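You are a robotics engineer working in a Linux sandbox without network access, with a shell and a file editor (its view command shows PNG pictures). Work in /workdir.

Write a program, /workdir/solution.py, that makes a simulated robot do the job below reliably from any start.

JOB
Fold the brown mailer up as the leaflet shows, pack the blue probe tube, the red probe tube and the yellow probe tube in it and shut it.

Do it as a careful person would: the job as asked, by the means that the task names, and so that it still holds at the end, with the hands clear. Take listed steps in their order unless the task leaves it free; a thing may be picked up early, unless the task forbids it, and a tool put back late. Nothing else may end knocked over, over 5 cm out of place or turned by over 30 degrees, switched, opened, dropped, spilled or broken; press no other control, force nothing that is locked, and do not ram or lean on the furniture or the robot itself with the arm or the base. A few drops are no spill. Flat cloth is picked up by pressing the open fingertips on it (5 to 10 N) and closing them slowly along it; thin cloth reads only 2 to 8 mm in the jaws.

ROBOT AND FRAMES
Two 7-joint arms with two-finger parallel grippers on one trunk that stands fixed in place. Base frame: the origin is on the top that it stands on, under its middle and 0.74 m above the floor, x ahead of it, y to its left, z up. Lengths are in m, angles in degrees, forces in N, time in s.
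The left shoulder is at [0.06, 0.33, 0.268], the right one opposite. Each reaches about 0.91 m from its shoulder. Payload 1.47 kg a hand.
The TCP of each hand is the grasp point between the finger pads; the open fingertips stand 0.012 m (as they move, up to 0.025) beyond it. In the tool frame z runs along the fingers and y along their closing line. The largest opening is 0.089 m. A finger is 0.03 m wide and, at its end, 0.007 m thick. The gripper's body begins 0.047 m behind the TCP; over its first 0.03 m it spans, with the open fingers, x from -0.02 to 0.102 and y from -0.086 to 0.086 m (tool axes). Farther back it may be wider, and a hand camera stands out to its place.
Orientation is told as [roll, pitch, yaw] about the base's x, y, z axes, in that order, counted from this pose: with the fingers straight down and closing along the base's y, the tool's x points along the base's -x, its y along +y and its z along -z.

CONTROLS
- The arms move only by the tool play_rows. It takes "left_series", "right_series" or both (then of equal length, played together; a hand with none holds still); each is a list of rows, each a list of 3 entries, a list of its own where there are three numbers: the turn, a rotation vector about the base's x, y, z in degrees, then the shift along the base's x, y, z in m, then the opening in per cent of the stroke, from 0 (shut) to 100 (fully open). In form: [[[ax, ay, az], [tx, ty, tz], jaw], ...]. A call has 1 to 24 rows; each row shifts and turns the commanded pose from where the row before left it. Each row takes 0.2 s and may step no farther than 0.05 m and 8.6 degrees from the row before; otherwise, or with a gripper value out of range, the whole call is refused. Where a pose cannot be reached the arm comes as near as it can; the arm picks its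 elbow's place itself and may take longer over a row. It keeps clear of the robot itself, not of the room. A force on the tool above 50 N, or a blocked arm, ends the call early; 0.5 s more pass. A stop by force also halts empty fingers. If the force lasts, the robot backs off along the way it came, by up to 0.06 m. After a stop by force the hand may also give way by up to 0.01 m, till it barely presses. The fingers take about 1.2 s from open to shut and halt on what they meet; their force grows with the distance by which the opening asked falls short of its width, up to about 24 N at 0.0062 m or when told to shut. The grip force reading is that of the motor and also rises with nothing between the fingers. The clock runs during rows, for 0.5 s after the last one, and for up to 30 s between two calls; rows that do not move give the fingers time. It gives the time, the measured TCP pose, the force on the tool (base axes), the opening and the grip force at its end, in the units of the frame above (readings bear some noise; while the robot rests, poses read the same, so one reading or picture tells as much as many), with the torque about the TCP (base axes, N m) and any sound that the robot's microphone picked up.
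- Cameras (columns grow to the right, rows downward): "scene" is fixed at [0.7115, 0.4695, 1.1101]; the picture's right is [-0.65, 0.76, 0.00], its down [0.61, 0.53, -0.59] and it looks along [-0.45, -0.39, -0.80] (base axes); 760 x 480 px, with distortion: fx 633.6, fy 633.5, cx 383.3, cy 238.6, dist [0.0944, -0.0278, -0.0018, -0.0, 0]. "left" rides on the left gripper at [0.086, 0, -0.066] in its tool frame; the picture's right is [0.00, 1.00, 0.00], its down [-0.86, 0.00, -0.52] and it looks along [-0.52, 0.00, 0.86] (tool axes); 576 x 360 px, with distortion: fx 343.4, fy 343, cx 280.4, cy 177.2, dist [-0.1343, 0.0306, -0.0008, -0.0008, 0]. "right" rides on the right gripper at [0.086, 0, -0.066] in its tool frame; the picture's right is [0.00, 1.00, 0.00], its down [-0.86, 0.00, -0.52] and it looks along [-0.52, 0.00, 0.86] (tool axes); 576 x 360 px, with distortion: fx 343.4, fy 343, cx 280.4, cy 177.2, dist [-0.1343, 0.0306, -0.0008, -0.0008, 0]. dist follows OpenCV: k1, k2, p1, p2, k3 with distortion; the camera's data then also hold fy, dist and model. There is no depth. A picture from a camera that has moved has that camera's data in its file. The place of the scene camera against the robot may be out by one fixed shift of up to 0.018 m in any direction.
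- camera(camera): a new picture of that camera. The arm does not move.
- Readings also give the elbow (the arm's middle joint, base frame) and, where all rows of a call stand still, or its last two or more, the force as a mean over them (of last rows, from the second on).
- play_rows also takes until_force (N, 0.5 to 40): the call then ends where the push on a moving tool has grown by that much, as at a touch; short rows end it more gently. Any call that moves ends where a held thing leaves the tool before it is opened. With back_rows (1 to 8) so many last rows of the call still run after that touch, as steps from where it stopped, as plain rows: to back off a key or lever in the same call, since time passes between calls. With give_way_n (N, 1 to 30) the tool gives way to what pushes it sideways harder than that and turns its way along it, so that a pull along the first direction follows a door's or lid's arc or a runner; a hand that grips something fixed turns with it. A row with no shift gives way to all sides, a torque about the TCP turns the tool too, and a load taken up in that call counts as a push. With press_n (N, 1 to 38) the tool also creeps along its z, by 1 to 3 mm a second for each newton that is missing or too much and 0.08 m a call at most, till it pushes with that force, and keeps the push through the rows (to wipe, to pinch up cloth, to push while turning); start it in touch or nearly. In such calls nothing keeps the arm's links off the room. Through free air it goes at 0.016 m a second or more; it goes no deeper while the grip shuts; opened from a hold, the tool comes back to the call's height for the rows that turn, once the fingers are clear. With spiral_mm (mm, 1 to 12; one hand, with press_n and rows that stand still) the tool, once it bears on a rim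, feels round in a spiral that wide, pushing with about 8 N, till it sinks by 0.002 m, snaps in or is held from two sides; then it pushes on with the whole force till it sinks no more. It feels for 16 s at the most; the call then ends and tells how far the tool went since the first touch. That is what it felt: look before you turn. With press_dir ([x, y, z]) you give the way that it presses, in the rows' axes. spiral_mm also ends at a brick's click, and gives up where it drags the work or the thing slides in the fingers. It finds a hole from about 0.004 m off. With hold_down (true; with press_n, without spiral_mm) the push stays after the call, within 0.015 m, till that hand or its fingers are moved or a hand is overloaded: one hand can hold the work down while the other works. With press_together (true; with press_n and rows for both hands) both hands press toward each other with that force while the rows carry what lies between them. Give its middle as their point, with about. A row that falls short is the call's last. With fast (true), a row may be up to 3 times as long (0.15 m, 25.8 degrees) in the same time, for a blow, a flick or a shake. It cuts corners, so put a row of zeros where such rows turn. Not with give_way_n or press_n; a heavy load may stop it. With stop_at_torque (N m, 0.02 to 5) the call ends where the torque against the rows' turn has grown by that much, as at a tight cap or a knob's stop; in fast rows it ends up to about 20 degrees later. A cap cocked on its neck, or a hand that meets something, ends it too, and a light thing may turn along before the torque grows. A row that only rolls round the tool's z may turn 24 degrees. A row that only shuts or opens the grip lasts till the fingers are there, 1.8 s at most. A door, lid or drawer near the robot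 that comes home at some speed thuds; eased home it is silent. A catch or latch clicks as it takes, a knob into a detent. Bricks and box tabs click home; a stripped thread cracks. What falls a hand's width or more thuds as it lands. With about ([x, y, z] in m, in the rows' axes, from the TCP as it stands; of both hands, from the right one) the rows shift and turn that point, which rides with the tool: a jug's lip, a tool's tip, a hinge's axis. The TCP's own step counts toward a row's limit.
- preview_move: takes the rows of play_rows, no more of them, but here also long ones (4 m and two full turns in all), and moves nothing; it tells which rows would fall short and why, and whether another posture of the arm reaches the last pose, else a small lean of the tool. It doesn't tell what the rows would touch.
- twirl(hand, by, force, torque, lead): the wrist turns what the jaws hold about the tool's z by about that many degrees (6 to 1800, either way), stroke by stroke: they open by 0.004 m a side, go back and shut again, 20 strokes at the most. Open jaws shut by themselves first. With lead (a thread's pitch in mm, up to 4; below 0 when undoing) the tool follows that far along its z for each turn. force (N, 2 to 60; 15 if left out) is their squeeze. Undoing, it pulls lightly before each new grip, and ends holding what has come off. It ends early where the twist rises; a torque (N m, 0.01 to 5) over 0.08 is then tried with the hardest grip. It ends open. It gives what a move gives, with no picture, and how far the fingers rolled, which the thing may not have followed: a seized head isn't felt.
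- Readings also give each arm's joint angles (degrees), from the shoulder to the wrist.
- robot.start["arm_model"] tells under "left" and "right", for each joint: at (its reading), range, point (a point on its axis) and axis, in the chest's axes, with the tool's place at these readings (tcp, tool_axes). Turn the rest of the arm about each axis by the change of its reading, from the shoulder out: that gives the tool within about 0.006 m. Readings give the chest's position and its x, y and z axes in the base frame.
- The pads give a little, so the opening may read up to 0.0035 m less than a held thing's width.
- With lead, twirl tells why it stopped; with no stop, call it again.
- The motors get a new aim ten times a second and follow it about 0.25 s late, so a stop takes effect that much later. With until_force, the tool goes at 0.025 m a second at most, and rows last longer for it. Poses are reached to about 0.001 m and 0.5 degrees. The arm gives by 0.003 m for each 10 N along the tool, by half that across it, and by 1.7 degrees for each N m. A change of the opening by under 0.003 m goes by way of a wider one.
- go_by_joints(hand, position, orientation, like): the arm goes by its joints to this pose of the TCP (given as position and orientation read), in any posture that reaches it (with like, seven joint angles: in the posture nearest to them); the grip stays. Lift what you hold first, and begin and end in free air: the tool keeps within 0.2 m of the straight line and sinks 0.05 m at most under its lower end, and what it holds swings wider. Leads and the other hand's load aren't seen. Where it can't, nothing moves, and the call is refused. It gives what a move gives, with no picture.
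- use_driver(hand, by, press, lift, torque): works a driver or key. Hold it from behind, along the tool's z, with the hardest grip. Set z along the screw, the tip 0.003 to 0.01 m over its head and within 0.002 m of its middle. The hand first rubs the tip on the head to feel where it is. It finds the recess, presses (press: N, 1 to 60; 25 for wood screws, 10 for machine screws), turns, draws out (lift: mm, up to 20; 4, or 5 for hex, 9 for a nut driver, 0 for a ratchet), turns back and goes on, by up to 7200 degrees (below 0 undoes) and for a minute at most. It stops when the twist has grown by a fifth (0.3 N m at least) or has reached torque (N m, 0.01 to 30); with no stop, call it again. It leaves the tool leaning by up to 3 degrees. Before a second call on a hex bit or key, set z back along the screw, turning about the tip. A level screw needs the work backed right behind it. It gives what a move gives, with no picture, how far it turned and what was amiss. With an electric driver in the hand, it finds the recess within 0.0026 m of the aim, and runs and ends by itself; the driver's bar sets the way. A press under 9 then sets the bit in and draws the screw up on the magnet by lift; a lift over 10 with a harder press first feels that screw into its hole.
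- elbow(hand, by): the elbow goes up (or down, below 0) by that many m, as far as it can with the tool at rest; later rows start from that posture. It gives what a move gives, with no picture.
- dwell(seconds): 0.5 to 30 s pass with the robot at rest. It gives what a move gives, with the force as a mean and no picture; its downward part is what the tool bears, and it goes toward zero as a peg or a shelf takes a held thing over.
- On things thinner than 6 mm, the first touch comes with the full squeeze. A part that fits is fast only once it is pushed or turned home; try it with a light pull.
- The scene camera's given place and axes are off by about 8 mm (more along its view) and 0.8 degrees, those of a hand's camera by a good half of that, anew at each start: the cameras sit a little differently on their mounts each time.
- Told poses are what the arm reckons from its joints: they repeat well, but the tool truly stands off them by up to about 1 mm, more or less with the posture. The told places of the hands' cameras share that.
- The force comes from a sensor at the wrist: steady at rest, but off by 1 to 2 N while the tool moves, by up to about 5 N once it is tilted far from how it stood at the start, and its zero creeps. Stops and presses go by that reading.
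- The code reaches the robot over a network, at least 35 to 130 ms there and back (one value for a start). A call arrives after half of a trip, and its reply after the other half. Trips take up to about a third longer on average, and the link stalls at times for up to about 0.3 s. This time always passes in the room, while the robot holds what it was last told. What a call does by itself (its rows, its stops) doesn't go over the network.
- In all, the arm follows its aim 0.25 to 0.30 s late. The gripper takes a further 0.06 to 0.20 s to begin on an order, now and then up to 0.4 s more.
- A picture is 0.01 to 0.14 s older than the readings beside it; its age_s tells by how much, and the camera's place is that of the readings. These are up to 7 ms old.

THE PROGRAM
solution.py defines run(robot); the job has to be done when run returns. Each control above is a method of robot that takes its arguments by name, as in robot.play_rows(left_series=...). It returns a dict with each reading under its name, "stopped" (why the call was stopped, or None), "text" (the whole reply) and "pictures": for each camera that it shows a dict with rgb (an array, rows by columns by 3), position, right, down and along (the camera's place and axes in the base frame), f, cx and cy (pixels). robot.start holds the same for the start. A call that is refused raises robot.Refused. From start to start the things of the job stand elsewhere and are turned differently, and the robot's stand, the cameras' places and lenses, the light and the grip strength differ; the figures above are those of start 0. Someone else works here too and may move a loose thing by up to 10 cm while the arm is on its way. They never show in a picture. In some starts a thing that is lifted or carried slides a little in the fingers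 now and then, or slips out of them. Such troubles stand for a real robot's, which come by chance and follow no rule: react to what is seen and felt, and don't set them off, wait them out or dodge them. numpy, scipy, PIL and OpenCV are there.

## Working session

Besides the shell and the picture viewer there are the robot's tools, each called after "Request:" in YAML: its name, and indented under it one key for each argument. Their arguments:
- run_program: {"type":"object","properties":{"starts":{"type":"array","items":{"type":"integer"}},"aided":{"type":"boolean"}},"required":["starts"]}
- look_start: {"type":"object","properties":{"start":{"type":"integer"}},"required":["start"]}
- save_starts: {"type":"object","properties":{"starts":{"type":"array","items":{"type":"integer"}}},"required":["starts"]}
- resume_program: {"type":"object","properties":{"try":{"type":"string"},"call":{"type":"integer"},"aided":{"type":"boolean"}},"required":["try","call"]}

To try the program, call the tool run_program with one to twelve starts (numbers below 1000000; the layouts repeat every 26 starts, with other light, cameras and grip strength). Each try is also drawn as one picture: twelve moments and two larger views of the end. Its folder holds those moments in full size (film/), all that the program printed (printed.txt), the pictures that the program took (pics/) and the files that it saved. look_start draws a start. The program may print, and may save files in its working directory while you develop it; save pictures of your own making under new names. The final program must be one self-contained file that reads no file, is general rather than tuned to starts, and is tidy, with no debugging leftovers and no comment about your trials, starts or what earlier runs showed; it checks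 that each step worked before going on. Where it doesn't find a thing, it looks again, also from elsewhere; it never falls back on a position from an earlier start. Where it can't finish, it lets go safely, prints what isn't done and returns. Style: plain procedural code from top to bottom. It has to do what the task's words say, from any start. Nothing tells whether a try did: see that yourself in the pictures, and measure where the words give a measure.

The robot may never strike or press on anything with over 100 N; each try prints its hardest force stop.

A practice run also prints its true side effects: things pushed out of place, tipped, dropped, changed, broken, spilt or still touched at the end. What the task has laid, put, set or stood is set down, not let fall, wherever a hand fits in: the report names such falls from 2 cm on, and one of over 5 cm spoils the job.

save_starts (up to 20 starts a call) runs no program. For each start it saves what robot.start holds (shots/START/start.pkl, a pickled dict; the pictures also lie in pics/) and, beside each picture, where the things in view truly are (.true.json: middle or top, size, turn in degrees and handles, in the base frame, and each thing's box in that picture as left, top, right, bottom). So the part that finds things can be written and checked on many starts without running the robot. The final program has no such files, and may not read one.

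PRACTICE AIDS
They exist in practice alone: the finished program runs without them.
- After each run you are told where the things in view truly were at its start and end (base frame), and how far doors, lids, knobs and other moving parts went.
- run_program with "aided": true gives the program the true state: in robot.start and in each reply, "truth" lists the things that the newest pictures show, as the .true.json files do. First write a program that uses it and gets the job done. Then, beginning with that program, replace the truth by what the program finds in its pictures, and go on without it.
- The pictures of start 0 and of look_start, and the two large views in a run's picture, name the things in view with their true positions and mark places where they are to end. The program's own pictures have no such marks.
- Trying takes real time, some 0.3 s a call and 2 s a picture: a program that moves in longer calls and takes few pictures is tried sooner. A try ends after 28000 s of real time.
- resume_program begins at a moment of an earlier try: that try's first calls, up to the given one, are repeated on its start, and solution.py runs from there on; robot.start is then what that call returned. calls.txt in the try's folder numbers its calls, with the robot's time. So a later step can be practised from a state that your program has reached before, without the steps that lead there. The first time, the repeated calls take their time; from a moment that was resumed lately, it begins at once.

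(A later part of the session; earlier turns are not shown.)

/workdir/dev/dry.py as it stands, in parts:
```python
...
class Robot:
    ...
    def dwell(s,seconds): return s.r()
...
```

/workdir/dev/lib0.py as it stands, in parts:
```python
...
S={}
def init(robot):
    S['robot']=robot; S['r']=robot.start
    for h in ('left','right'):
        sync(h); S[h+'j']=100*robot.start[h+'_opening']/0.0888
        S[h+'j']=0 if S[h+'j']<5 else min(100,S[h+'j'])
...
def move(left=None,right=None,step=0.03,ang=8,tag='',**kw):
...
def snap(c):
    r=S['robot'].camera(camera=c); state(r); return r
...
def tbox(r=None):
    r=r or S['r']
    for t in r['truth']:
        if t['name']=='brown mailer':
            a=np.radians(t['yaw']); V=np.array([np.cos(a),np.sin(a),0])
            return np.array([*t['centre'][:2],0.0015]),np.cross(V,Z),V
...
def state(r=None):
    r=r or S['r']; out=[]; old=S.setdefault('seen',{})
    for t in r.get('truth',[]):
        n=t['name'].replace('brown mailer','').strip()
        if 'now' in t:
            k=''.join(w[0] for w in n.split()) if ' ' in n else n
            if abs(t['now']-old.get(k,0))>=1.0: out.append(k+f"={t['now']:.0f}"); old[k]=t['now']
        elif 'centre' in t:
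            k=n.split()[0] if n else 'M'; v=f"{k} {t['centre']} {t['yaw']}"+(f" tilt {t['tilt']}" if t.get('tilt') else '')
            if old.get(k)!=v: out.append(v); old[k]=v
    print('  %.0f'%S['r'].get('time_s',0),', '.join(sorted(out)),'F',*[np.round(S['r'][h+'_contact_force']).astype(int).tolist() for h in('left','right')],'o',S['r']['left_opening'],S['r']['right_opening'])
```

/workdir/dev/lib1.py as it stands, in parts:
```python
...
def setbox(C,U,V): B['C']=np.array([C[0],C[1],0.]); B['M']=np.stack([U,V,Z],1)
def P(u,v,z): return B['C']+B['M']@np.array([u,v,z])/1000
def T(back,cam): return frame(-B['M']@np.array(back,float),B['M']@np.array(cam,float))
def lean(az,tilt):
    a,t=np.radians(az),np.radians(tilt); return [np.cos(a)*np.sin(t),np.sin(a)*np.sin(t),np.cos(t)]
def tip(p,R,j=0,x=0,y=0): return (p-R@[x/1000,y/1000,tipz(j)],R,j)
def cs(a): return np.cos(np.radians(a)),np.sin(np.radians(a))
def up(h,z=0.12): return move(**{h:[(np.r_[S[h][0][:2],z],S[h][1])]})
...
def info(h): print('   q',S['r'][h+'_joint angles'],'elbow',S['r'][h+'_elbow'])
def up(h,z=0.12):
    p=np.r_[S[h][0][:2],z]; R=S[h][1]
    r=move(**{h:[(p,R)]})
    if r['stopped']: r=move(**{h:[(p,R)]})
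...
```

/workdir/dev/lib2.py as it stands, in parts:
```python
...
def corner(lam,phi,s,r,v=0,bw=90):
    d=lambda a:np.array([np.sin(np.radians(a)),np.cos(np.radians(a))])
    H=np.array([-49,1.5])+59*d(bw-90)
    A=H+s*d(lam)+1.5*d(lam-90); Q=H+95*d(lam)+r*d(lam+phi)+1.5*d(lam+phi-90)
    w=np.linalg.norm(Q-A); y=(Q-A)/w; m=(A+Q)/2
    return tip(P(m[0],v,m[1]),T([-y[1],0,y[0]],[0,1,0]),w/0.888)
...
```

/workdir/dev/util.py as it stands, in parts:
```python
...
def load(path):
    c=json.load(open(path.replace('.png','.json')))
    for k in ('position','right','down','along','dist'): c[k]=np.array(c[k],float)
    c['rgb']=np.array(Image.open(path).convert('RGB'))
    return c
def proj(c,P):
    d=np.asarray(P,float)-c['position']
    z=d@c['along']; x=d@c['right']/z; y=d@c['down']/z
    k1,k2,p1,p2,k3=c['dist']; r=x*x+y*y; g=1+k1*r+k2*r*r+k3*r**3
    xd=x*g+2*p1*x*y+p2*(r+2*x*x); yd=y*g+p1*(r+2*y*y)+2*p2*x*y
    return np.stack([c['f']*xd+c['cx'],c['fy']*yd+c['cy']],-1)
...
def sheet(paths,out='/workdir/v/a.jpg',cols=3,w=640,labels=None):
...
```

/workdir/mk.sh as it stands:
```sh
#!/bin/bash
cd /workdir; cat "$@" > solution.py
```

Request:
resume_program:
  try: "runs/035_start5"
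  call: 314
  aided: true

```text
start 5: the program ran to its end; ended at 491 s after 23 calls; force stops 1, the hardest at 53 N; side effects: mailer flap is still touched; mailer left roll is still touched; picture: runs/036_start5/film.png
truly, at the start (base frame, m): brown mailer middle [0.27, 0.134, 0.002], turned 90.0 degrees; blue probe tube middle [0.093, -0.12, 0.009], turned -179.0 degrees; red probe tube middle [0.178, -0.173, 0.009], turned 173.0 degrees; yellow probe tube middle [0.231, -0.255, 0.009], turned 178.0 degrees; brown mailer front wall middle [0.348, 0.133, 0.002], turned to -0.0 degrees (shut 90.0, open 0.0); brown mailer left front ear middle [0.347, -0.004, 0.002], turned to -0.0 degrees (shut 90.0, open 0.0); brown mailer right front ear middle [0.347, 0.271, 0.002], turned to -0.0 degrees (shut 90.0, open 0.0); brown mailer left outer wall middle [0.27, -0.015, 0.002], turned to -0.0 degrees (shut 90.0, open 0.0); brown mailer left wall top middle [0.27, -0.048, 0.002], turned to 0.0 degrees (shut 90.0, open 0.0); brown mailer left inner wall middle [0.27, -0.08, 0.002], turned to 0.0 degrees (shut 90.0, open 0.0); brown mailer right outer wall middle [0.27, 0.283, 0.002], turned to -0.0 degrees (shut 90.0, open 0.0); brown mailer back wall middle [0.191, 0.134, 0.002], turned to -0.0 degrees (shut 90.0, open 0.0); brown mailer left back ear middle [0.193, -0.004, 0.002], turned to 0.0 degrees (shut 90.0, open 0.0); brown mailer right wall top middle [0.27, 0.315, 0.002], turned to 0.0 degrees (shut 90.0, open 0.0); brown mailer right inner wall middle [0.27, 0.347, 0.002], turned to 0.0 degrees (shut 90.0, open 0.0); brown mailer lid middle [0.115, 0.134, 0.002], turned to -0.0 degrees (shut 90.0, open 0.0)
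truly, at the end (base frame, m): brown mailer middle [0.285, 0.044, 0.002], turned 90.0 degrees; blue probe tube middle [0.271, 0.046, 0.012], turned -92.0 degrees; brown mailer inside top [0.281, 0.044, 0.003], turned 90.0 degrees; red probe tube middle [0.253, 0.047, 0.012], turned -92.0 degrees; yellow probe tube middle [0.301, 0.043, 0.012], turned -90.0 degrees; brown mailer left wall top middle [0.286, -0.072, 0.061], turned to 84.7 degrees (shut 90.0, open 0.0); brown mailer tuck flap middle [0.281, 0.044, 0.149], turned to 78.0 degrees (shut 90.0, open 0.0); brown mailer left lid wing middle [0.263, -0.064, 0.099], turned to 89.0 degrees (shut 90.0, open 0.0); brown mailer left outer wall middle [0.286, -0.075, 0.031], turned to 89.7 degrees (shut 90.0, open 0.0); brown mailer left inner wall middle [0.286, -0.068, 0.032], turned to 94.6 degrees (shut 90.0, open 0.0); brown mailer left front ear middle [0.314, -0.072, 0.03], turned to 89.4 degrees (shut 90.0, open 0.0); brown mailer left back ear middle [0.254, -0.072, 0.032], turned to 90.1 degrees (shut 90.0, open 0.0); brown mailer lid middle [0.241, 0.044, 0.106], turned to 24.0 degrees (shut 90.0, open 0.0); brown mailer right lid wing middle [0.261, 0.154, 0.1], turned to 83.3 degrees (shut 90.0, open 0.0); brown mailer right wall top middle [0.284, 0.16, 0.061], turned to 87.8 degrees (shut 90.0, open 0.0); brown mailer front wall middle [0.334, 0.044, 0.031], turned to 89.6 degrees (shut 90.0, open 0.0)
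truly, parts that move: brown mailer front wall turns from 90 (shut) to 0 (open) degrees: -0 at the start, -0 to 89.7 on the way, 89.6 at the end; brown mailer left front ear turns from 90 (shut) to 0 (open) degrees: -0 at the start, -0 to 90.5 on the way, 89.4 at the end; brown mailer right front ear turns from 90 (shut) to 0 (open) degrees: -0 at the start, -0 to -0 on the way, -0 at the end; brown mailer left outer wall turns from 90 (shut) to 0 (open) degrees: -0 at the start, -0 to 90.4 on the way, 89.7 at the end; brown mailer left wall top turns from 90 (shut) to 0 (open) degrees: 0 at the start, 0 to 84.7 on the way, 84.7 at the end; brown mailer left inner wall turns from 90 (shut) to 0 (open) degrees: 0 at the start, 0 to 94.9 on the way, 94.6 at the end; brown mailer right outer wall turns from 90 (shut) to 0 (open) degrees: -0 at the start, -0 to 89.5 on the way, 89.5 at the end; brown mailer back wall turns from 90 (shut) to 0 (open) degrees: -0 at the start, -0 to 88.2 on the way, 88.2 at the end
[-4, -1, 15] o 0.0196 0.0636
  470 lbe=91, lfe=90, llw=89, yellow [0.3, 0.041, 0.012] -90.0 F [0, 0, 0] [-4, -1, 15] o 0.0696 0.0636
   q [27.3, -10.5, 14.0, 135.0, 22.1, 80.0, 122.7] elbow [0.0509, 0.32, 0.565]
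  471 M [0.283, 0.041, 0.002] 91.0, blue [0.269, 0.043, 0.012] -91.0, bw=88, lid=3, red [0.251, 0.044, 0.012] -91.0, tf=14, yellow [0.299, 0.041, 0.012] -90.0 F [2, 0, 0] [-4, -1, 15] o 0.0112 0.0636
  474 M [0.283, 0.042, 0.002] 91.0, bw=86, lid=5, red [0.25, 0.044, 0.012] -91.0, tf=57, yellow [0.298, 0.041, 0.012] -89.0 F [0, 0, 3] [-4, -1, 14] o 0.0067 0.0636
[475.3]  l:[0.2657, 0.0727, 0.1592] F[-0.6, -0.1, 0.1] o0.0067 ['stopped in row 6 (left hand): the held thing left the tool; the commanded pose is now the measured o']
  476 M [0.283, 0.043, 0.002] 91.0, blue [0.269, 0.044, 0.012] -91.0, bw=88, lbe=90, red [0.251, 0.045, 0.012] -91.0, tf=92, yellow [0.299, 0.042, 0.012] -89.0 F [1, 0, 5] [-3, -1, 14] o 0.0067 0.0636
  484 M [0.286, 0.044, 0.002] 90.0, blue [0.271, 0.046, 0.012] -92.0, lfe=89, lid=2, red [0.253, 0.047, 0.012] -92.0, tf=52, yellow [0.301, 0.044, 0.012] -90.0 F [0, 0, 0] [-3, 0, 16] o 0.0199 0.064
  486  F [-1, 0, 0] [-3, 0, 16] o 0.0883 0.064
  488 lid=14, tf=55 F [-2, -1, 3] [-3, 0, 16] o 0.0413 0.064
  489 tf=85 F [3, 3, 17] [-3, 0, 16] o 0.0428 0.064
  490 M [0.286, 0.044, 0.002] 91.0, lid=27, rwt=88, tf=82, yellow [0.301, 0.043, 0.012] -90.0 F [10, 6, 35] [-3, 0, 15] o 0.04 0.064
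[490.9]  l:[0.2979, 0.0705, 0.1652] F[0.6, 1.0, 9.3] o0.0312 ['stopped in row 2 (left hand): the force on the tool passed its limit at 53 N (the readings are from ']
['time_s: 490.9', 'left_position: [0.2979, 0.0705, 0.1652]', 'left_orientation: [-24.8, -0.3, -88.7]', 'left_contact_force: [0.6, 1.0, 9.3]', 'left_opening: 0.0312', 'left_joint angles: [25.6, -3.1, 12.0, 130.5, 16.8, 72.9, 120.8]', 'left_elbow: [0.087, 0.305, 0.5629]', 'right_position: [0.2903, -0.0933, 0.0785]', 'right_orientation: [-0.8, -16.0, 90.6]', 'right_contact_force: [-0.7, -1.9, 2.2]', 'right_opening: 0.0619', 'right_joint angles: [65.9, -17.1, -25.8, 165.8, 13.4, 19.2, 117.8]', 'right_elbow: [0.0641, -0.3771, 0.5619]', "left joints allow a turn about the tool's z of: [290.0, -50.0]", 'stops so far: 1, the hardest at 53 N', 'stopped in row 2 (left hand): the force on the tool passed its limit at 53 N (the readings are from after the stop); the commanded pose is now the measured one']
  491 M [0.285, 0.044, 0.002] 90.0, lid=24, tf=78 F [1, 1, 9] [-1, -2, 2] o 0.0312 0.0619
```

```bash
cd /workdir; tail -24 runs/036_start5/calls.txt | tr '\n' ';'; cd dev; python3 -c "
from util import *
f=sorted(glob.glob('../runs/036_start5/pics/*scene.png'))[-8:]
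ims=[]
for x in f:
  c=load(x); u,v=proj(c,[0.27,0.05,0.12]).astype(int); ims.append(c['rgb'][v-70:v+70,u-90:u+90].copy())
sheet(ims,cols=4,w=450)"
```

```text
314 467.3 s camera;315 467.4 s camera;316 469.6 s play_rows;317 469.6 s camera;318 471.0 s play_rows;319 471.2 s camera;320 473.6 s play_rows;321 473.6 s camera;322 475.3 s play_rows;323 476.3 s play_rows;324 476.4 s camera;325 480.9 s dwell;326 483.5 s play_rows;327 483.6 s camera;328 486.2 s play_rows;329 486.2 s camera;330 487.5 s play_rows;331 487.5 s camera;332 488.6 s play_rows;333 488.6 s camera;334 489.6 s play_rows;335 489.7 s camera;336 490.9 s play_rows;337 491.0 s camera;
```

View /workdir/v/a.jpg

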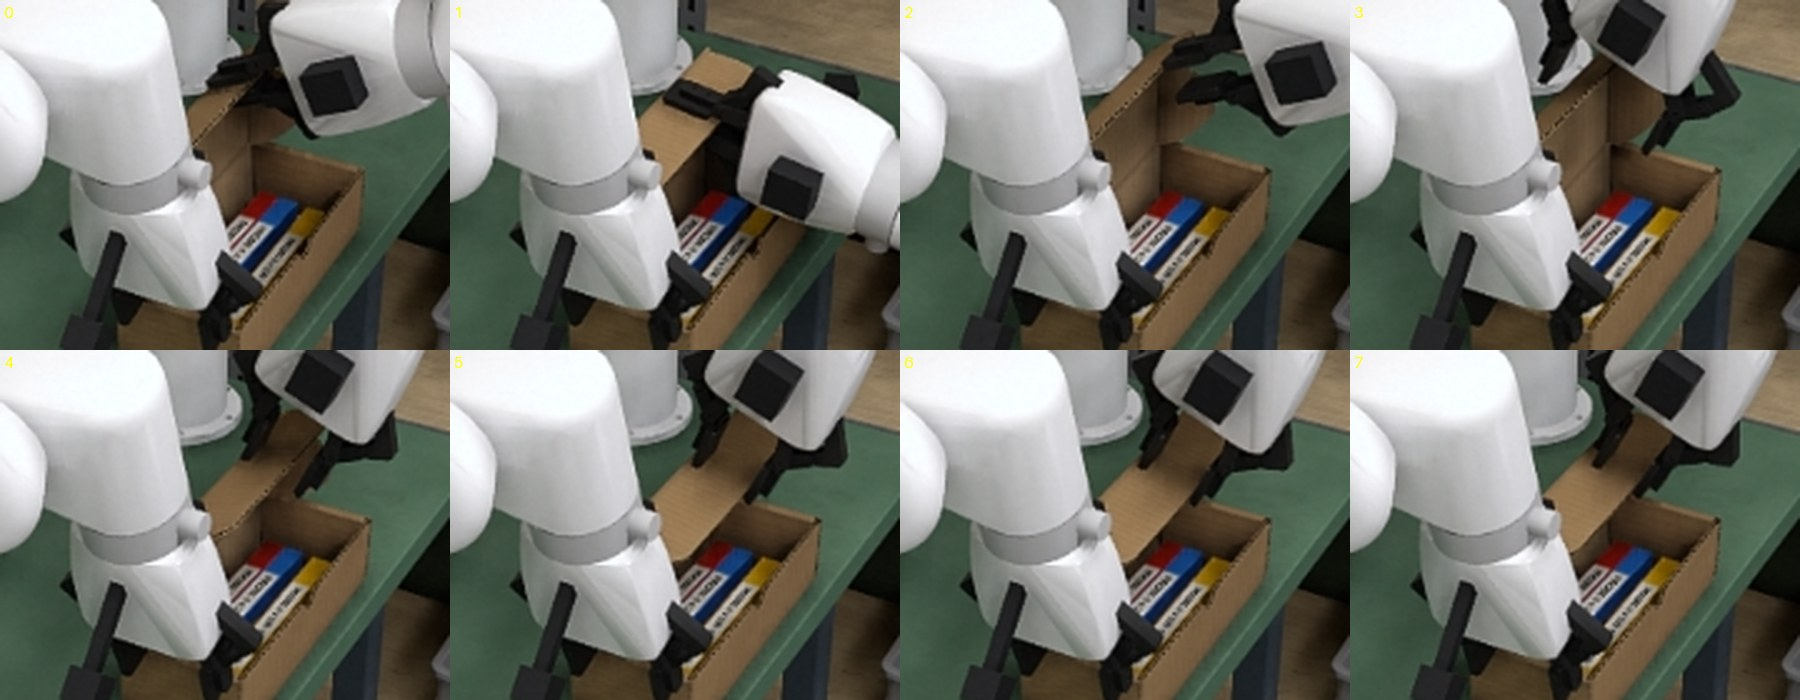

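```bash
cd /workdir; cat >> dev/lib2.py <<'EOF'
def lidpt(lam,s,phi=0,r=0,bw=90):
    d=lambda a:np.array([np.sin(np.radians(a)),np.cos(np.radians(a))])
    return np.array([-49,1.5])+59*d(bw-90)+s*d(lam)+r*d(lam+phi)+1.5*d(lam+phi-90)
def finger(pt,side,th,w,v):
    c,s=cs(th); m=pt-side*w/2*np.array([c,-s])
    return tip(P(m[0],v,m[1]),T(lean(0,th),[0,1,0]),w/0.888)
EOF
cat > dev/e24.py <<'EOF'
def run(robot):
    init(robot); S['q']=2; S['rightj']=70
    setbox(*tbox(snap('scene'))); v=25
    b=lambda lam,phi,w=65,th=14,r=35:finger(lidpt(lam,95,phi,r,86),1,th,w,v)
    p=b(2,40)
    move(left=[(p[0]+Z*0.05,p[1],p[2]),p]); info('left')
    for w in (b(5,62),b(9,80),b(15,105),b(15,118)):
        move(left=[w],step=0.01); snap('scene')
    c=lambda lam,phi,r=35:corner(lam,phi,95+r*np.cos(np.radians(phi)),r,v,86)
    for w in (c(15,120),c(15,145),c(15,168)):
        move(left=[w],step=0.01); snap('scene')
    robot.dwell(seconds=5)
    move(left=[c(15,140),c(15,120),b(15,95)]); snap('scene')
    k=lambda lam,phi:corner(lam,phi,62,29,v,90)
    move(left=[b(15,120,50,10,29),k(20,122)]); snap('scene')
    for lam in (30,38,46,54,60,66):
        move(left=[k(lam,122)],step=0.006); snap('scene')
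    a=lambda lam,s,th,w:finger(lidpt(lam,s),-1,th,w,v)
    move(left=[a(66,62,15,45),a(66,62,3,70)],step=0.01); snap('scene')
    for lam in (75,83,89):
        move(left=[a(lam,65,0,70)],step=0.004,until_force=20); snap('scene')
    r=move(left=[S['left']]*5,press_n=12,press_dir=[0,0,-1]); snap('scene')
    up('left',0.16); snap('scene'); robot.dwell(seconds=5); snap('scene')
EOF
./mk.sh dev/lib0.py dev/ik.py dev/lib1.py dev/lib2.py dev/e24.py; python3 dev/dry.py 0.235 0.13 90
```

```text
dry ok 48
```

Request:
resume_program:
  try: "runs/036_start5"
  call: 327
  aided: true

```text
start 5: the program ran to its end; ended at 528 s after 49 calls; force stops 0; side effects: mailer left side is still touched; picture: runs/037_start5/film.png
truly, at the start (base frame, m): brown mailer middle [0.27, 0.134, 0.002], turned 90.0 degrees; blue probe tube middle [0.093, -0.12, 0.009], turned -179.0 degrees; red probe tube middle [0.178, -0.173, 0.009], turned 173.0 degrees; yellow probe tube middle [0.231, -0.255, 0.009], turned 178.0 degrees; brown mailer front wall middle [0.348, 0.133, 0.002], turned to -0.0 degrees (shut 90.0, open 0.0); brown mailer left front ear middle [0.347, -0.004, 0.002], turned to -0.0 degrees (shut 90.0, open 0.0); brown mailer right front ear middle [0.347, 0.271, 0.002], turned to -0.0 degrees (shut 90.0, open 0.0); brown mailer left outer wall middle [0.27, -0.015, 0.002], turned to -0.0 degrees (shut 90.0, open 0.0); brown mailer left wall top middle [0.27, -0.048, 0.002], turned to 0.0 degrees (shut 90.0, open 0.0); brown mailer left inner wall middle [0.27, -0.08, 0.002], turned to 0.0 degrees (shut 90.0, open 0.0); brown mailer right outer wall middle [0.27, 0.283, 0.002], turned to -0.0 degrees (shut 90.0, open 0.0); brown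 mailer back wall middle [0.191, 0.134, 0.002], turned to -0.0 degrees (shut 90.0, open 0.0); brown mailer left back ear middle [0.193, -0.004, 0.002], turned to 0.0 degrees (shut 90.0, open 0.0); brown mailer right wall top middle [0.27, 0.315, 0.002], turned to 0.0 degrees (shut 90.0, open 0.0); brown mailer right inner wall middle [0.27, 0.347, 0.002], turned to 0.0 degrees (shut 90.0, open 0.0); brown mailer lid middle [0.115, 0.134, 0.002], turned to -0.0 degrees (shut 90.0, open 0.0)
truly, at the end (base frame, m): brown mailer middle [0.288, 0.05, 0.002], turned 84.0 degrees; blue probe tube middle [0.274, 0.053, 0.012], turned -99.0 degrees; brown mailer inside top [0.284, 0.051, 0.003], turned 84.0 degrees; red probe tube middle [0.256, 0.057, 0.012], turned -99.0 degrees; yellow probe tube middle [0.304, 0.048, 0.012], turned -97.0 degrees; brown mailer left wall top middle [0.275, -0.065, 0.061], turned to 84.5 degrees (shut 90.0, open 0.0); brown mailer left outer wall middle [0.275, -0.069, 0.031], turned to 89.6 degrees (shut 90.0, open 0.0); brown mailer left inner wall middle [0.276, -0.061, 0.033], turned to 94.7 degrees (shut 90.0, open 0.0); brown mailer left lid wing middle [0.278, -0.058, 0.077], turned to 89.0 degrees (shut 90.0, open 0.0); brown mailer tuck flap middle [0.331, 0.045, 0.109], turned to 79.1 degrees (shut 90.0, open 0.0); brown mailer left back ear middle [0.248, -0.062, 0.029], turned to 90.0 degrees (shut 90.0, open 0.0); brown mailer lid middle [0.276, 0.052, 0.093], turned to 46.2 degrees (shut 90.0, open 0.0); brown mailer right lid wing middle [0.302, 0.158, 0.077], turned to 87.9 degrees (shut 90.0, open 0.0); brown mailer front wall middle [0.336, 0.045, 0.031], turned to 91.3 degrees (shut 90.0, open 0.0); brown mailer right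 wall top middle [0.302, 0.166, 0.06], turned to 93.8 degrees (shut 90.0, open 0.0); brown mailer right front ear middle [0.328, 0.163, 0.029], turned to 89.4 degrees (shut 90.0, open 0.0)
truly, parts that move: brown mailer front wall turns from 90 (shut) to 0 (open) degrees: -0 at the start, -0 to 91.3 on the way, 91.3 at the end; brown mailer left front ear turns from 90 (shut) to 0 (open) degrees: -0 at the start, -0 to -0 on the way, -0 at the end; brown mailer right front ear turns from 90 (shut) to 0 (open) degrees: -0 at the start, -0 to 89.4 on the way, 89.4 at the end; brown mailer left outer wall turns from 90 (shut) to 0 (open) degrees: -0 at the start, -0 to 90.4 on the way, 89.6 at the end; brown mailer left wall top turns from 90 (shut) to 0 (open) degrees: 0 at the start, 0 to 84.7 on the way, 84.5 at the end; brown mailer left inner wall turns from 90 (shut) to 0 (open) degrees: 0 at the start, 0 to 94.8 on the way, 94.7 at the end; brown mailer right outer wall turns from 90 (shut) to 0 (open) degrees: -0 at the start, -0 to -0 on the way, -0 at the end; brown mailer back wall turns from 90 (shut) to 0 (open) degrees: -0 at the start, -0 to 91.3 on the way, 91.3 at the end
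ue [0.273, 0.047, 0.012] -93.0, lid=2, red [0.255, 0.048, 0.012] -93.0, tf=104, yellow [0.303, 0.044, 0.012] -91.0 F [0, 0, 0] [-2, 0, 16] o 0.0653 0.064
  503 M [0.288, 0.045, 0.002] 90.0, lid=14, tf=122 F [-4, 0, 4] [-2, 0, 16] o 0.0329 0.064
  504 lid=24, tf=123 F [-4, -2, 5] [-2, 0, 15] o 0.0324 0.064
  506 M [0.29, 0.045, 0.002] 89.0, blue [0.276, 0.047, 0.012] -94.0, lid=29, red [0.258, 0.049, 0.012] -94.0, rwt=95, tf=124, yellow [0.306, 0.044, 0.012] -92.0 F [-6, 1, 10] [0, -1, 14] o 0.0331 0.0636
[507.1]  l:[0.2962, 0.0683, 0.1329] F[-0.8, 0.8, 2.6] o0.0319 ['stopped in row 3 (left hand): the held thing left the tool; the commanded pose is now the measured o']
  508 M [0.294, 0.046, 0.002] 87.0, blue [0.279, 0.048, 0.012] -95.0, lid=36, red [0.261, 0.05, 0.012] -95.0, rlw=87, tf=128, yellow [0.309, 0.044, 0.012] -93.0 F [-2, 0, 6] [2, -2, 14] o 0.0343 0.064
  509 lid=46 F [-2, -1, 6] [1, -2, 14] o 0.0343 0.064
  510 lid=52, tf=129 F [0, -1, 5] [2, -2, 14] o 0.0343 0.064
  512 lid=59, rlw=88, rwt=94 F [0, -2, 5] [2, -2, 14] o 0.0343 0.064
  513 blue [0.28, 0.048, 0.012] -95.0, red [0.262, 0.05, 0.012] -95.0, tf=97, yellow [0.309, 0.044, 0.012] -94.0 F [-4, 0, 3] [2, -2, 14] o 0.0712 0.064
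[514.6]  l:[0.3326, 0.069, 0.0996] F[-2.0, 1.0, 4.0] o0.0708 ['stopped in row 3 (right hand): the held thing left the tool; the commanded pose is now the measured ']
  515 M [0.296, 0.046, 0.002] 86.0, blue [0.281, 0.049, 0.012] -96.0, lid=65, red [0.263, 0.051, 0.012] -96.0, tf=92, yellow [0.311, 0.044, 0.012] -94.0 F [-2, 1, 4] [4, -3, 14] o 0.0708 0.0643
[515.6]  l:[0.3326, 0.0685, 0.1001] F[-1.5, -0.1, 2.8] o0.0708 ['stopped in row 2 (right hand): the held thing left the tool; the commanded pose is now the measured ']
  516 tf=90, yellow [0.311, 0.044, 0.012] -95.0 F [-2, 0, 3] [4, -3, 14] o 0.0708 0.0643
  517 lid=82, tf=71 F [-3, 0, 10] [4, -3, 14] o 0.072 0.0643
  519 fw=91, lid=83 F [-4, 1, 12] [4, -2, 14] o 0.0725 0.0643
[520.2]  l:[0.3395, 0.0685, 0.1295] F[0.3, -1.5, 2.4] o0.0703 ['stopped in row 3 (right hand): the held thing left the tool; the commanded pose is now the measured ']
  522 M [0.287, 0.048, 0.002] 83.0, blue [0.273, 0.051, 0.012] -100.0, lid=46, red [0.256, 0.055, 0.012] -100.0, rfe=89, tf=79, yellow [0.303, 0.045, 0.012] -98.0 F [-1, 0, 0] [0, 0, 0] o 0.0703 0.0631
  522 M [0.288, 0.05, 0.002] 84.0, blue [0.274, 0.053, 0.012] -99.0, red [0.256, 0.057, 0.012] -99.0, yellow [0.304, 0.048, 0.012] -97.0 F [-1, 0, 0] [0, 0, 0] o 0.0703 0.0631
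```

```bash
cd /workdir; head -11 runs/037_start5/printed.txt | cut -c1-230| sed 's/blue \[[^]]*\] [-0-9.]*, //; s/red \[[^]]*\] [-0-9.]*, //; s/yellow \[[^]]*\] [-0-9.]*//'; tail -50 runs/037_start5/calls.txt | grep play | tr '\n' ';' | sed 's/ s play_rows//g'; cd dev; python3 -c "
from util import *
f=sorted(glob.glob('../runs/037_start5/pics/*scene.png'))[-15:]
ims=[]
for x in f:
  c=load(x); u,v=proj(c,[0.30,0.07,0.08]).astype(int); ims.append(c['rgb'][v-55:v+55,u-70:u+70].copy())
sheet(ims,cols=5,w=360)"
```

```text
  484 M [0.286, 0.044, 0.002] 90.0, bw=88, fw=90, lbe=89, lid=2, liw=95, llw=89, low=90, lwt=85, rlw=83, rwt=94, tf=52,  F [0, -1
   q [29.0, -23.7, 18.2, 140.8, 17.9, 72.8, 128.2] elbow [-0.0111, 0.351, 0.556]
  487 lid=5, tf=66 F [-1, -1, 2] [-3, 0, 16] o 0.0655 0.064
  488 bw=90, lid=8, tf=80 F [0, 0, 3] [-3, 0, 16] o 0.066 0.064
  490 M [0.286, 0.044, 0.002] 91.0, tf=101 F [1, -1, 4] [-3, 0, 15] o 0.0668 0.064
  490 lid=3, tf=109 F [1, -1, 4] [-3, 0, 16] o 0.0672 0.064
  492 bw=91, lid=12, tf=118 F [0, 0, 7] [-2, 0, 15] o 0.0343 0.064
  493 tf=142 F [0, -1, 7] [-2, 0, 15] o 0.0232 0.064
  494 lid=10, tf=165 F [0, 0, 5] [-2, 0, 15] o 0.012 0.064
  501 M [0.287, 0.045, 0.002] 90.0, lid=2, tf=104,  F [0, 0, 0] [-2, 0, 16] o 0.0653 0.064
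  503 M [0.288, 0.045, 0.002] 90.0, lid=14, tf=122 F [-4, 0, 4] [-2, 0, 16] o 0.0329 0.064
329 486.1;330 487.1;332 488.2;334 489.5;336 490.4;338 491.5;340 492.6;342 494.0;345 500.9;347 503.1;349 504.4;351 505.7;353 507.1;354 508.1;356 509.4;358 510.5;360 511.6;362 513.1;364 514.6;366 515.6;368 517.2;370 518.9;372 520.2;373 522.0;
```

View /workdir/v/a.jpg

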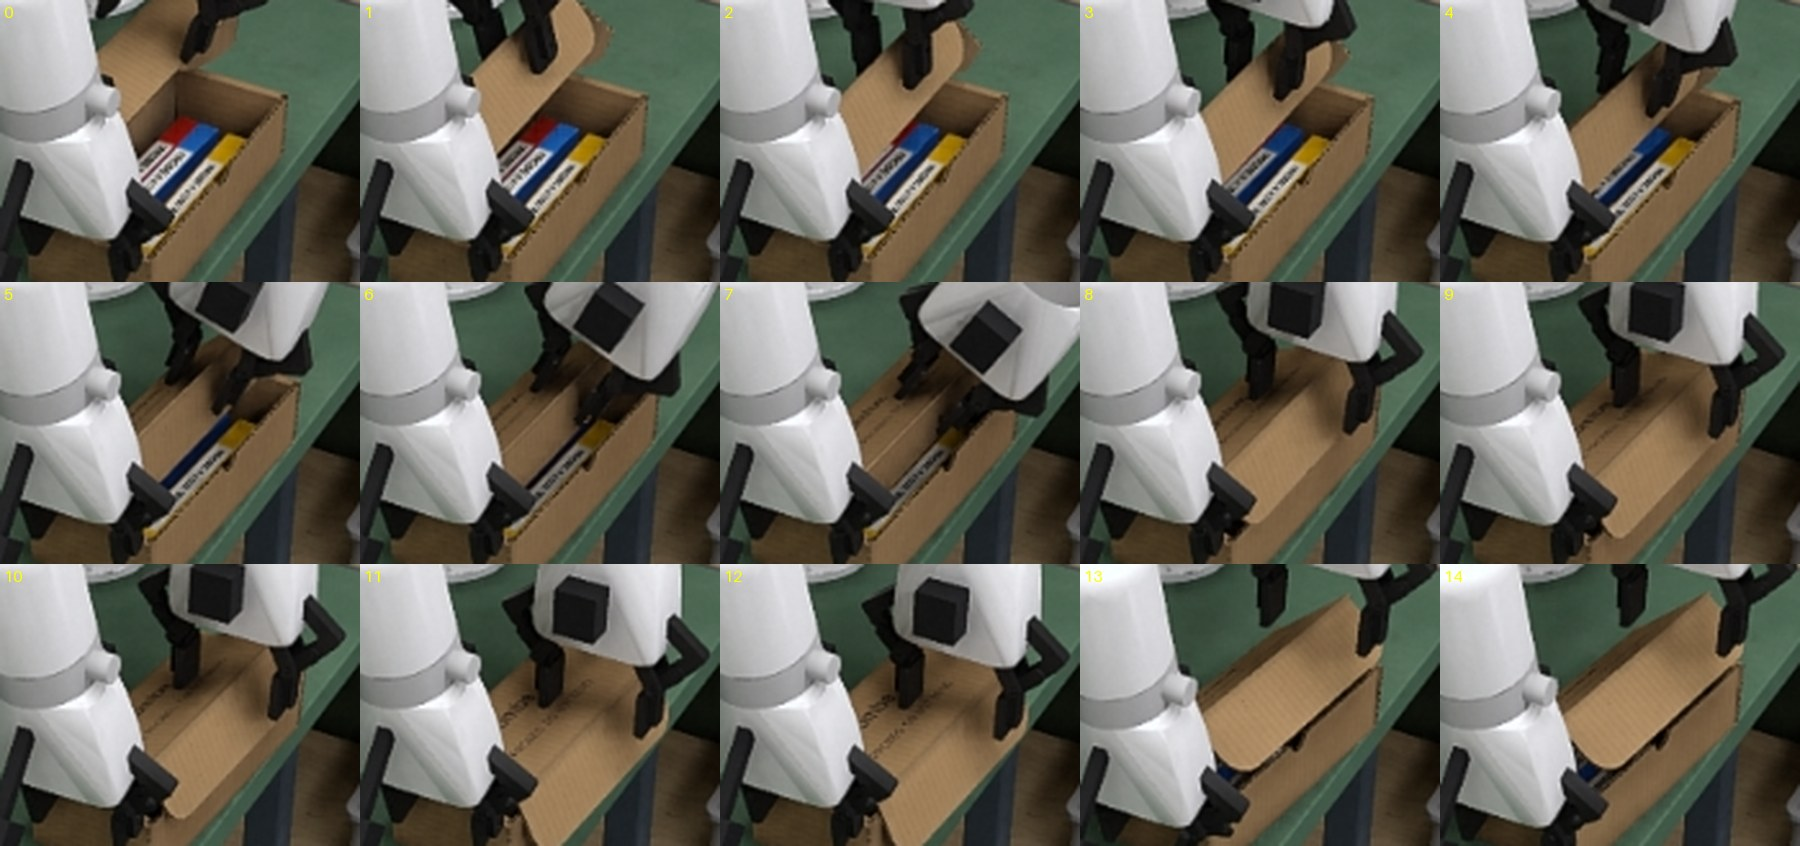

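```bash
cd /workdir; cat > dev/e25.py <<'EOF'
def run(robot):
    init(robot); S['q']=2; S['rightj']=70
    move(right=[S['right']]*5,press_n=26,hold_down=True,press_dir=[0,0,-1])
    setbox(*tbox(snap('scene'))); v=-20
    b=lambda lam,phi,w=65,th=14,r=35:finger(lidpt(lam,95,phi,r,86),1,th,w,v)
    k=lambda lam,phi,s=68,r=27:corner(lam,phi,s,r,v,91)
    move(left=[b(15,95),b(15,120,50,10,29),k(20,122)]); snap('scene'); info('left')
    for w in (k(34,122),k(48,124),k(60,128),k(68,128,62,24),k(75,126,58,21)):
        move(left=[w],step=0.006); snap('scene')
    a=lambda lam,s,th,w:finger(lidpt(lam,s,bw=91),-1,th,w,v)
    move(left=[a(76,58,25,42),a(78,58,8,55),a(79,60,0,70)],step=0.01); snap('scene')
    for lam in (84,90):
        move(left=[a(lam,65,0,70)],step=0.004,until_force=20); snap('scene')
    r=move(left=[S['left']]*5,press_n=12,press_dir=[0,0,-1]); snap('scene')
    up('left',0.16); snap('scene'); robot.dwell(seconds=5); snap('scene')
EOF
./mk.sh dev/lib0.py dev/ik.py dev/lib1.py dev/lib2.py dev/e25.py; python3 dev/dry.py 0.235 0.13 90; sed -i "s/        elif 'centre' in t:/        elif 'centre' in t and (not n or S.get('tubes')):/" dev/lib0.py; ./mk.sh dev/lib0.py dev/ik.py dev/lib1.py dev/lib2.py dev/e25.py
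```

```text
dry ok 27
```

Request:
resume_program:
  try: "runs/037_start5"
  call: 346
  aided: true

```text
start 5: the program ran to its end; ended at 526 s after 26 calls; force stops 0; side effects: mailer left side is still touched; mailer left roll is still touched; picture: runs/038_start5/film.png
truly, at the start (base frame, m): brown mailer middle [0.27, 0.134, 0.002], turned 90.0 degrees; blue probe tube middle [0.093, -0.12, 0.009], turned -179.0 degrees; red probe tube middle [0.178, -0.173, 0.009], turned 173.0 degrees; yellow probe tube middle [0.231, -0.255, 0.009], turned 178.0 degrees; brown mailer front wall middle [0.348, 0.133, 0.002], turned to -0.0 degrees (shut 90.0, open 0.0); brown mailer left front ear middle [0.347, -0.004, 0.002], turned to -0.0 degrees (shut 90.0, open 0.0); brown mailer right front ear middle [0.347, 0.271, 0.002], turned to -0.0 degrees (shut 90.0, open 0.0); brown mailer left outer wall middle [0.27, -0.015, 0.002], turned to -0.0 degrees (shut 90.0, open 0.0); brown mailer left wall top middle [0.27, -0.048, 0.002], turned to 0.0 degrees (shut 90.0, open 0.0); brown mailer left inner wall middle [0.27, -0.08, 0.002], turned to 0.0 degrees (shut 90.0, open 0.0); brown mailer right outer wall middle [0.27, 0.283, 0.002], turned to -0.0 degrees (shut 90.0, open 0.0); brown mailer back wall middle [0.191, 0.134, 0.002], turned to -0.0 degrees (shut 90.0, open 0.0); brown mailer left back ear middle [0.193, -0.004, 0.002], turned to 0.0 degrees (shut 90.0, open 0.0); brown mailer right wall top middle [0.27, 0.315, 0.002], turned to 0.0 degrees (shut 90.0, open 0.0); brown mailer right inner wall middle [0.27, 0.347, 0.002], turned to 0.0 degrees (shut 90.0, open 0.0); brown mailer lid middle [0.115, 0.134, 0.002],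 turned to -0.0 degrees (shut 90.0, open 0.0)
truly, at the end (base frame, m): brown mailer middle [0.294, 0.046, 0.002], turned 87.0 degrees; blue probe tube middle [0.28, 0.049, 0.012], turned -95.0 degrees; brown mailer inside top [0.29, 0.047, 0.003], turned 87.0 degrees; red probe tube middle [0.262, 0.051, 0.012], turned -95.0 degrees; yellow probe tube middle [0.309, 0.045, 0.012], turned -93.0 degrees; brown mailer left wall top middle [0.289, -0.069, 0.061], turned to 84.8 degrees (shut 90.0, open 0.0); brown mailer left lid wing middle [0.292, -0.062, 0.072], turned to 89.1 degrees (shut 90.0, open 0.0); brown mailer left outer wall middle [0.288, -0.072, 0.031], turned to 90.4 degrees (shut 90.0, open 0.0); brown mailer left inner wall middle [0.289, -0.065, 0.032], turned to 94.5 degrees (shut 90.0, open 0.0); brown mailer left front ear middle [0.319, -0.07, 0.032], turned to 91.1 degrees (shut 90.0, open 0.0); brown mailer left back ear middle [0.261, -0.068, 0.029], turned to 91.2 degrees (shut 90.0, open 0.0); brown mailer tuck flap middle [0.334, 0.045, 0.095], turned to 97.5 degrees (shut 90.0, open 0.0); brown mailer lid middle [0.284, 0.047, 0.089], turned to 51.3 degrees (shut 90.0, open 0.0); brown mailer front wall middle [0.346, 0.044, 0.031], turned to 83.7 degrees (shut 90.0, open 0.0); brown mailer back wall middle [0.245, 0.049, 0.031], turned to 91.3 degrees (shut 90.0, open 0.0); brown mailer right lid wing middle [0.302, 0.155, 0.072], turned to 88.0 degrees (shut 90.0, open 0.0)
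truly, parts that move: brown mailer front wall turns from 90 (shut) to 0 (open) degrees: -0 at the start, -0 to 89.6 on the way, 83.7 at the end; brown mailer left front ear turns from 90 (shut) to 0 (open) degrees: -0 at the start, -0 to 91.2 on the way, 91.1 at the end; brown mailer right front ear turns from 90 (shut) to 0 (open) degrees: -0 at the start, -0 to 89.4 on the way, 89.4 at the end; brown mailer left outer wall turns from 90 (shut) to 0 (open) degrees: -0 at the start, -0 to 90.5 on the way, 90.4 at the end; brown mailer left wall top turns from 90 (shut) to 0 (open) degrees: 0 at the start, 0 to 84.8 on the way, 84.8 at the end; brown mailer left inner wall turns from 90 (shut) to 0 (open) degrees: 0 at the start, 0 to 94.6 on the way, 94.5 at the end; brown mailer right outer wall turns from 90 (shut) to 0 (open) degrees: -0 at the start, -0 to -0 on the way, -0 at the end; brown mailer back wall turns from 90 (shut) to 0 (open) degrees: -0 at the start, -0 to 91.3 on the way, 91.3 at the end
  503 M [0.287, 0.045, 0.002] 90.0, bw=91, fw=90, lbe=90, lid=2, liw=94, llw=89, low=90, lwt=85, rlw=83, rwt=93, tf=104 F [0, 0, 0] [-5, -3, 26] o 0.0653 0.0665
  504 M [0.288, 0.045, 0.002] 90.0, lid=16, tf=118 F [-3, 0, 4] [-5, -3, 26] o 0.0295 0.0665
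   q [27.8, -18.3, 31.0, 148.0, 3.2, 43.4, 145.4] elbow [0.004, 0.3288, 0.5601]
  506 lid=28, rwt=95 F [-6, -1, 7] [-5, -2, 26] o 0.03 0.066
  508 M [0.294, 0.046, 0.002] 87.0, lid=42, riw=85, rlw=88, tf=126 F [-1, 0, 5] [-1, -5, 26] o 0.03 0.0665
  510 lid=55, tf=130 F [0, -1, 4] [-1, -4, 26] o 0.0281 0.0665
  511 lid=62 F [0, 1, 5] [0, -4, 25] o 0.0312 0.0665
  513 lid=68, tf=125 F [1, 0, 6] [-1, -4, 26] o 0.0343 0.0665
  515 fw=84, lbe=91, lfe=91, lid=75, tf=98 F [0, -1, 3] [0, -4, 25] o 0.0708 0.0665
  516 lid=80, tf=97 F [-3, 0, 3] [0, -4, 25] o 0.0712 0.0665
  517 lid=87, rlw=89 F [-2, 0, 4] [0, -4, 25] o 0.0712 0.0665
  519 lid=92 F [-4, 2, 11] [0, -4, 25] o 0.072 0.0665
  520 lid=51 F [0, 0, 0] [-1, -2, 25] o 0.0703 0.0665
  520  F [0, 0, 0] [-1, -2, 25] o 0.0703 0.0665
```

```bash
cd /workdir; cat > dev/e26.py <<'EOF'
def run(robot):
    init(robot); S['q']=2; S['rightj']=70
    move(right=[S['right']]*5,press_n=26,hold_down=True,press_dir=[0,0,-1])
    setbox(*tbox(snap('scene'))); v=-20
    b=lambda lam,phi,w=65,th=14,r=32:finger(lidpt(lam,95,phi,r,86),1,th,w,v)
    k=lambda lam,phi,s=70,r=27:corner(lam,phi,s,r,v,91)
    p=b(2,40)
    move(left=[(p[0]+Z*0.05,p[1],p[2]),p])
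    move(left=[b(5,62),b(9,80),b(15,105),b(15,116,55,5,29),k(20,118)],step=0.01); snap('scene')
    for w in (k(34,118),k(48,120)):
        move(left=[w],step=0.006); snap('scene')
    setbox(*tbox(snap('scene')))
    for w in (k(60,122),k(68,122,62,24),k(73,120,58,21)):
        move(left=[w],step=0.006); snap('scene')
    a=lambda lam,s,th,w:finger(lidpt(lam,s,bw=91),-1,th,w,v)
    move(left=[a(74,58,20,38),a(75,58,5,45),a(77,60,-5,60)],step=0.01); snap('scene')
    for lam in (84,91):
        move(left=[a(lam,68,-5,60)],step=0.004,until_force=20); snap('scene')
    r=move(left=[S['left']]*8,press_n=14,press_dir=[0,0,-1]); snap('scene')
    robot.dwell(seconds=5); snap('scene')
    p,R=S['left']
    move(left=[(p+Z*0.012,R)],step=0.003); snap('scene')
    up('left',0.16); snap('scene'); robot.dwell(seconds=5); snap('scene')
EOF
./mk.sh dev/lib0.py dev/ik.py dev/lib1.py dev/lib2.py dev/e26.py; python3 dev/dry.py 0.235 0.13 90
```

```text
dry ok 33
```

Request:
resume_program:
  try: "runs/036_start5"
  call: 327
  aided: true

```text
start 5: the program ran to its end; ended at 519 s after 32 calls; force stops 0; side effects: mailer left side is still touched; mailer left roll is still touched; picture: runs/039_start5/film.png
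truly, at the start (base frame, m): brown mailer middle [0.27, 0.134, 0.002], turned 90.0 degrees; blue probe tube middle [0.093, -0.12, 0.009], turned -179.0 degrees; red probe tube middle [0.178, -0.173, 0.009], turned 173.0 degrees; yellow probe tube middle [0.231, -0.255, 0.009], turned 178.0 degrees; brown mailer front wall middle [0.348, 0.133, 0.002], turned to -0.0 degrees (shut 90.0, open 0.0); brown mailer left front ear middle [0.347, -0.004, 0.002], turned to -0.0 degrees (shut 90.0, open 0.0); brown mailer right front ear middle [0.347, 0.271, 0.002], turned to -0.0 degrees (shut 90.0, open 0.0); brown mailer left outer wall middle [0.27, -0.015, 0.002], turned to -0.0 degrees (shut 90.0, open 0.0); brown mailer left wall top middle [0.27, -0.048, 0.002], turned to 0.0 degrees (shut 90.0, open 0.0); brown mailer left inner wall middle [0.27, -0.08, 0.002], turned to 0.0 degrees (shut 90.0, open 0.0); brown mailer right outer wall middle [0.27, 0.283, 0.002], turned to -0.0 degrees (shut 90.0, open 0.0); brown mailer back wall middle [0.191, 0.134, 0.002], turned to -0.0 degrees (shut 90.0, open 0.0); brown mailer left back ear middle [0.193, -0.004, 0.002], turned to 0.0 degrees (shut 90.0, open 0.0); brown mailer right wall top middle [0.27, 0.315, 0.002], turned to 0.0 degrees (shut 90.0, open 0.0); brown mailer right inner wall middle [0.27, 0.347, 0.002], turned to 0.0 degrees (shut 90.0, open 0.0); brown mailer lid middle [0.115, 0.134, 0.002], turned to -0.0 degrees (shut 90.0, open 0.0)
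truly, at the end (base frame, m): brown mailer middle [0.288, 0.045, 0.002], turned 90.0 degrees; blue probe tube middle [0.274, 0.046, 0.012], turned -92.0 degrees; brown mailer inside top [0.284, 0.045, 0.003], turned 90.0 degrees; red probe tube middle [0.256, 0.048, 0.012], turned -92.0 degrees; yellow probe tube middle [0.303, 0.044, 0.012], turned -90.0 degrees; brown mailer left wall top middle [0.288, -0.07, 0.061], turned to 84.8 degrees (shut 90.0, open 0.0); brown mailer left outer wall middle [0.288, -0.074, 0.031], turned to 90.4 degrees (shut 90.0, open 0.0); brown mailer left lid wing middle [0.287, -0.064, 0.037], turned to 89.1 degrees (shut 90.0, open 0.0); brown mailer left inner wall middle [0.288, -0.067, 0.032], turned to 94.5 degrees (shut 90.0, open 0.0); brown mailer left front ear middle [0.319, -0.071, 0.031], turned to 91.1 degrees (shut 90.0, open 0.0); brown mailer left back ear middle [0.261, -0.071, 0.029], turned to 91.2 degrees (shut 90.0, open 0.0); brown mailer lid middle [0.288, 0.045, 0.058], turned to 91.5 degrees (shut 90.0, open 0.0); brown mailer front wall middle [0.34, 0.045, 0.031], turned to 84.4 degrees (shut 90.0, open 0.0); brown mailer tuck flap middle [0.334, 0.045, 0.03], turned to 87.9 degrees (shut 90.0, open 0.0); brown mailer back wall middle [0.24, 0.045, 0.031], turned to 91.3 degrees (shut 90.0, open 0.0); brown mailer right wall top middle [0.287, 0.161, 0.06], turned to 93.8 degrees (shut 90.0, open 0.0)
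truly, parts that move: brown mailer front wall turns from 90 (shut) to 0 (open) degrees: -0 at the start, -0 to 89.6 on the way, 84.4 at the end; brown mailer left front ear turns from 90 (shut) to 0 (open) degrees: -0 at the start, -0 to 91.1 on the way, 91.1 at the end; brown mailer right front ear turns from 90 (shut) to 0 (open) degrees: -0 at the start, -0 to 89.4 on the way, 89.4 at the end; brown mailer left outer wall turns from 90 (shut) to 0 (open) degrees: -0 at the start, -0 to 90.5 on the way, 90.4 at the end; brown mailer left wall top turns from 90 (shut) to 0 (open) degrees: 0 at the start, 0 to 84.8 on the way, 84.8 at the end; brown mailer left inner wall turns from 90 (shut) to 0 (open) degrees: 0 at the start, 0 to 94.6 on the way, 94.5 at the end; brown mailer right outer wall turns from 90 (shut) to 0 (open) degrees: -0 at the start, -0 to -0 on the way, -0 at the end; brown mailer back wall turns from 90 (shut) to 0 (open) degrees: -0 at the start, -0 to 91.3 on the way, 91.3 at the end
  485 M [0.286, 0.044, 0.002] 90.0, bw=88, fw=90, lbe=90, lid=2, liw=95, llw=89, low=90, lwt=85, rlw=83, rwt=94, tf=52 F [0, -1, 0] [-6, 0, 26] o 0.0199 0.0655
  490 M [0.286, 0.044, 0.002] 91.0, bw=91, lid=18, tf=105 F [-1, 1, 7] [-6, 0, 25] o 0.0312 0.0655
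  492 lid=29, rwt=95, tf=107 F [-6, 0, 11] [-5, 0, 25] o 0.0324 0.0655
  494 M [0.287, 0.044, 0.002] 90.0, lid=44, riw=86, rlw=88, tf=109 F [1, -2, 6] [-4, -3, 26] o 0.0307 0.066
  494  F [1, -2, 6] [-4, -3, 26] o 0.0307 0.066
  495 lid=57, rfe=89 F [2, -2, 4] [-4, -2, 25] o 0.0304 0.066
  497 M [0.287, 0.045, 0.002] 90.0, fw=86, lbe=91, lid=64, tf=102 F [5, 0, 6] [-4, -2, 25] o 0.0331 0.066
  498 fw=84, lfe=91, lid=68 F [2, 0, 5] [-4, -2, 25] o 0.0379 0.066
  500 lid=74, tf=99 F [-3, 0, 4] [-4, -3, 25] o 0.0604 0.066
  501 lid=81, tf=96 F [-3, 0, 3] [-4, -3, 25] o 0.0604 0.066
  503 lid=88, rlw=89, tf=91 F [-2, 0, 3] [-4, -3, 24] o 0.06 0.066
  505 lid=92, tf=88 F [-6, 3, 14] [-4, -3, 24] o 0.0616 0.066
  505 M [0.288, 0.045, 0.002] 90.0 F [-6, 3, 14] [-4, -3, 24] o 0.0616 0.066
  512  F [0, 0, 0] [-3, -2, 25] o 0.0595 0.066
  513 rwt=94 F [-1, 0, 0] [-3, -3, 25] o 0.0595 0.066
  513  F [-1, 0, 0] [-3, -3, 25] o 0.0595 0.066
```

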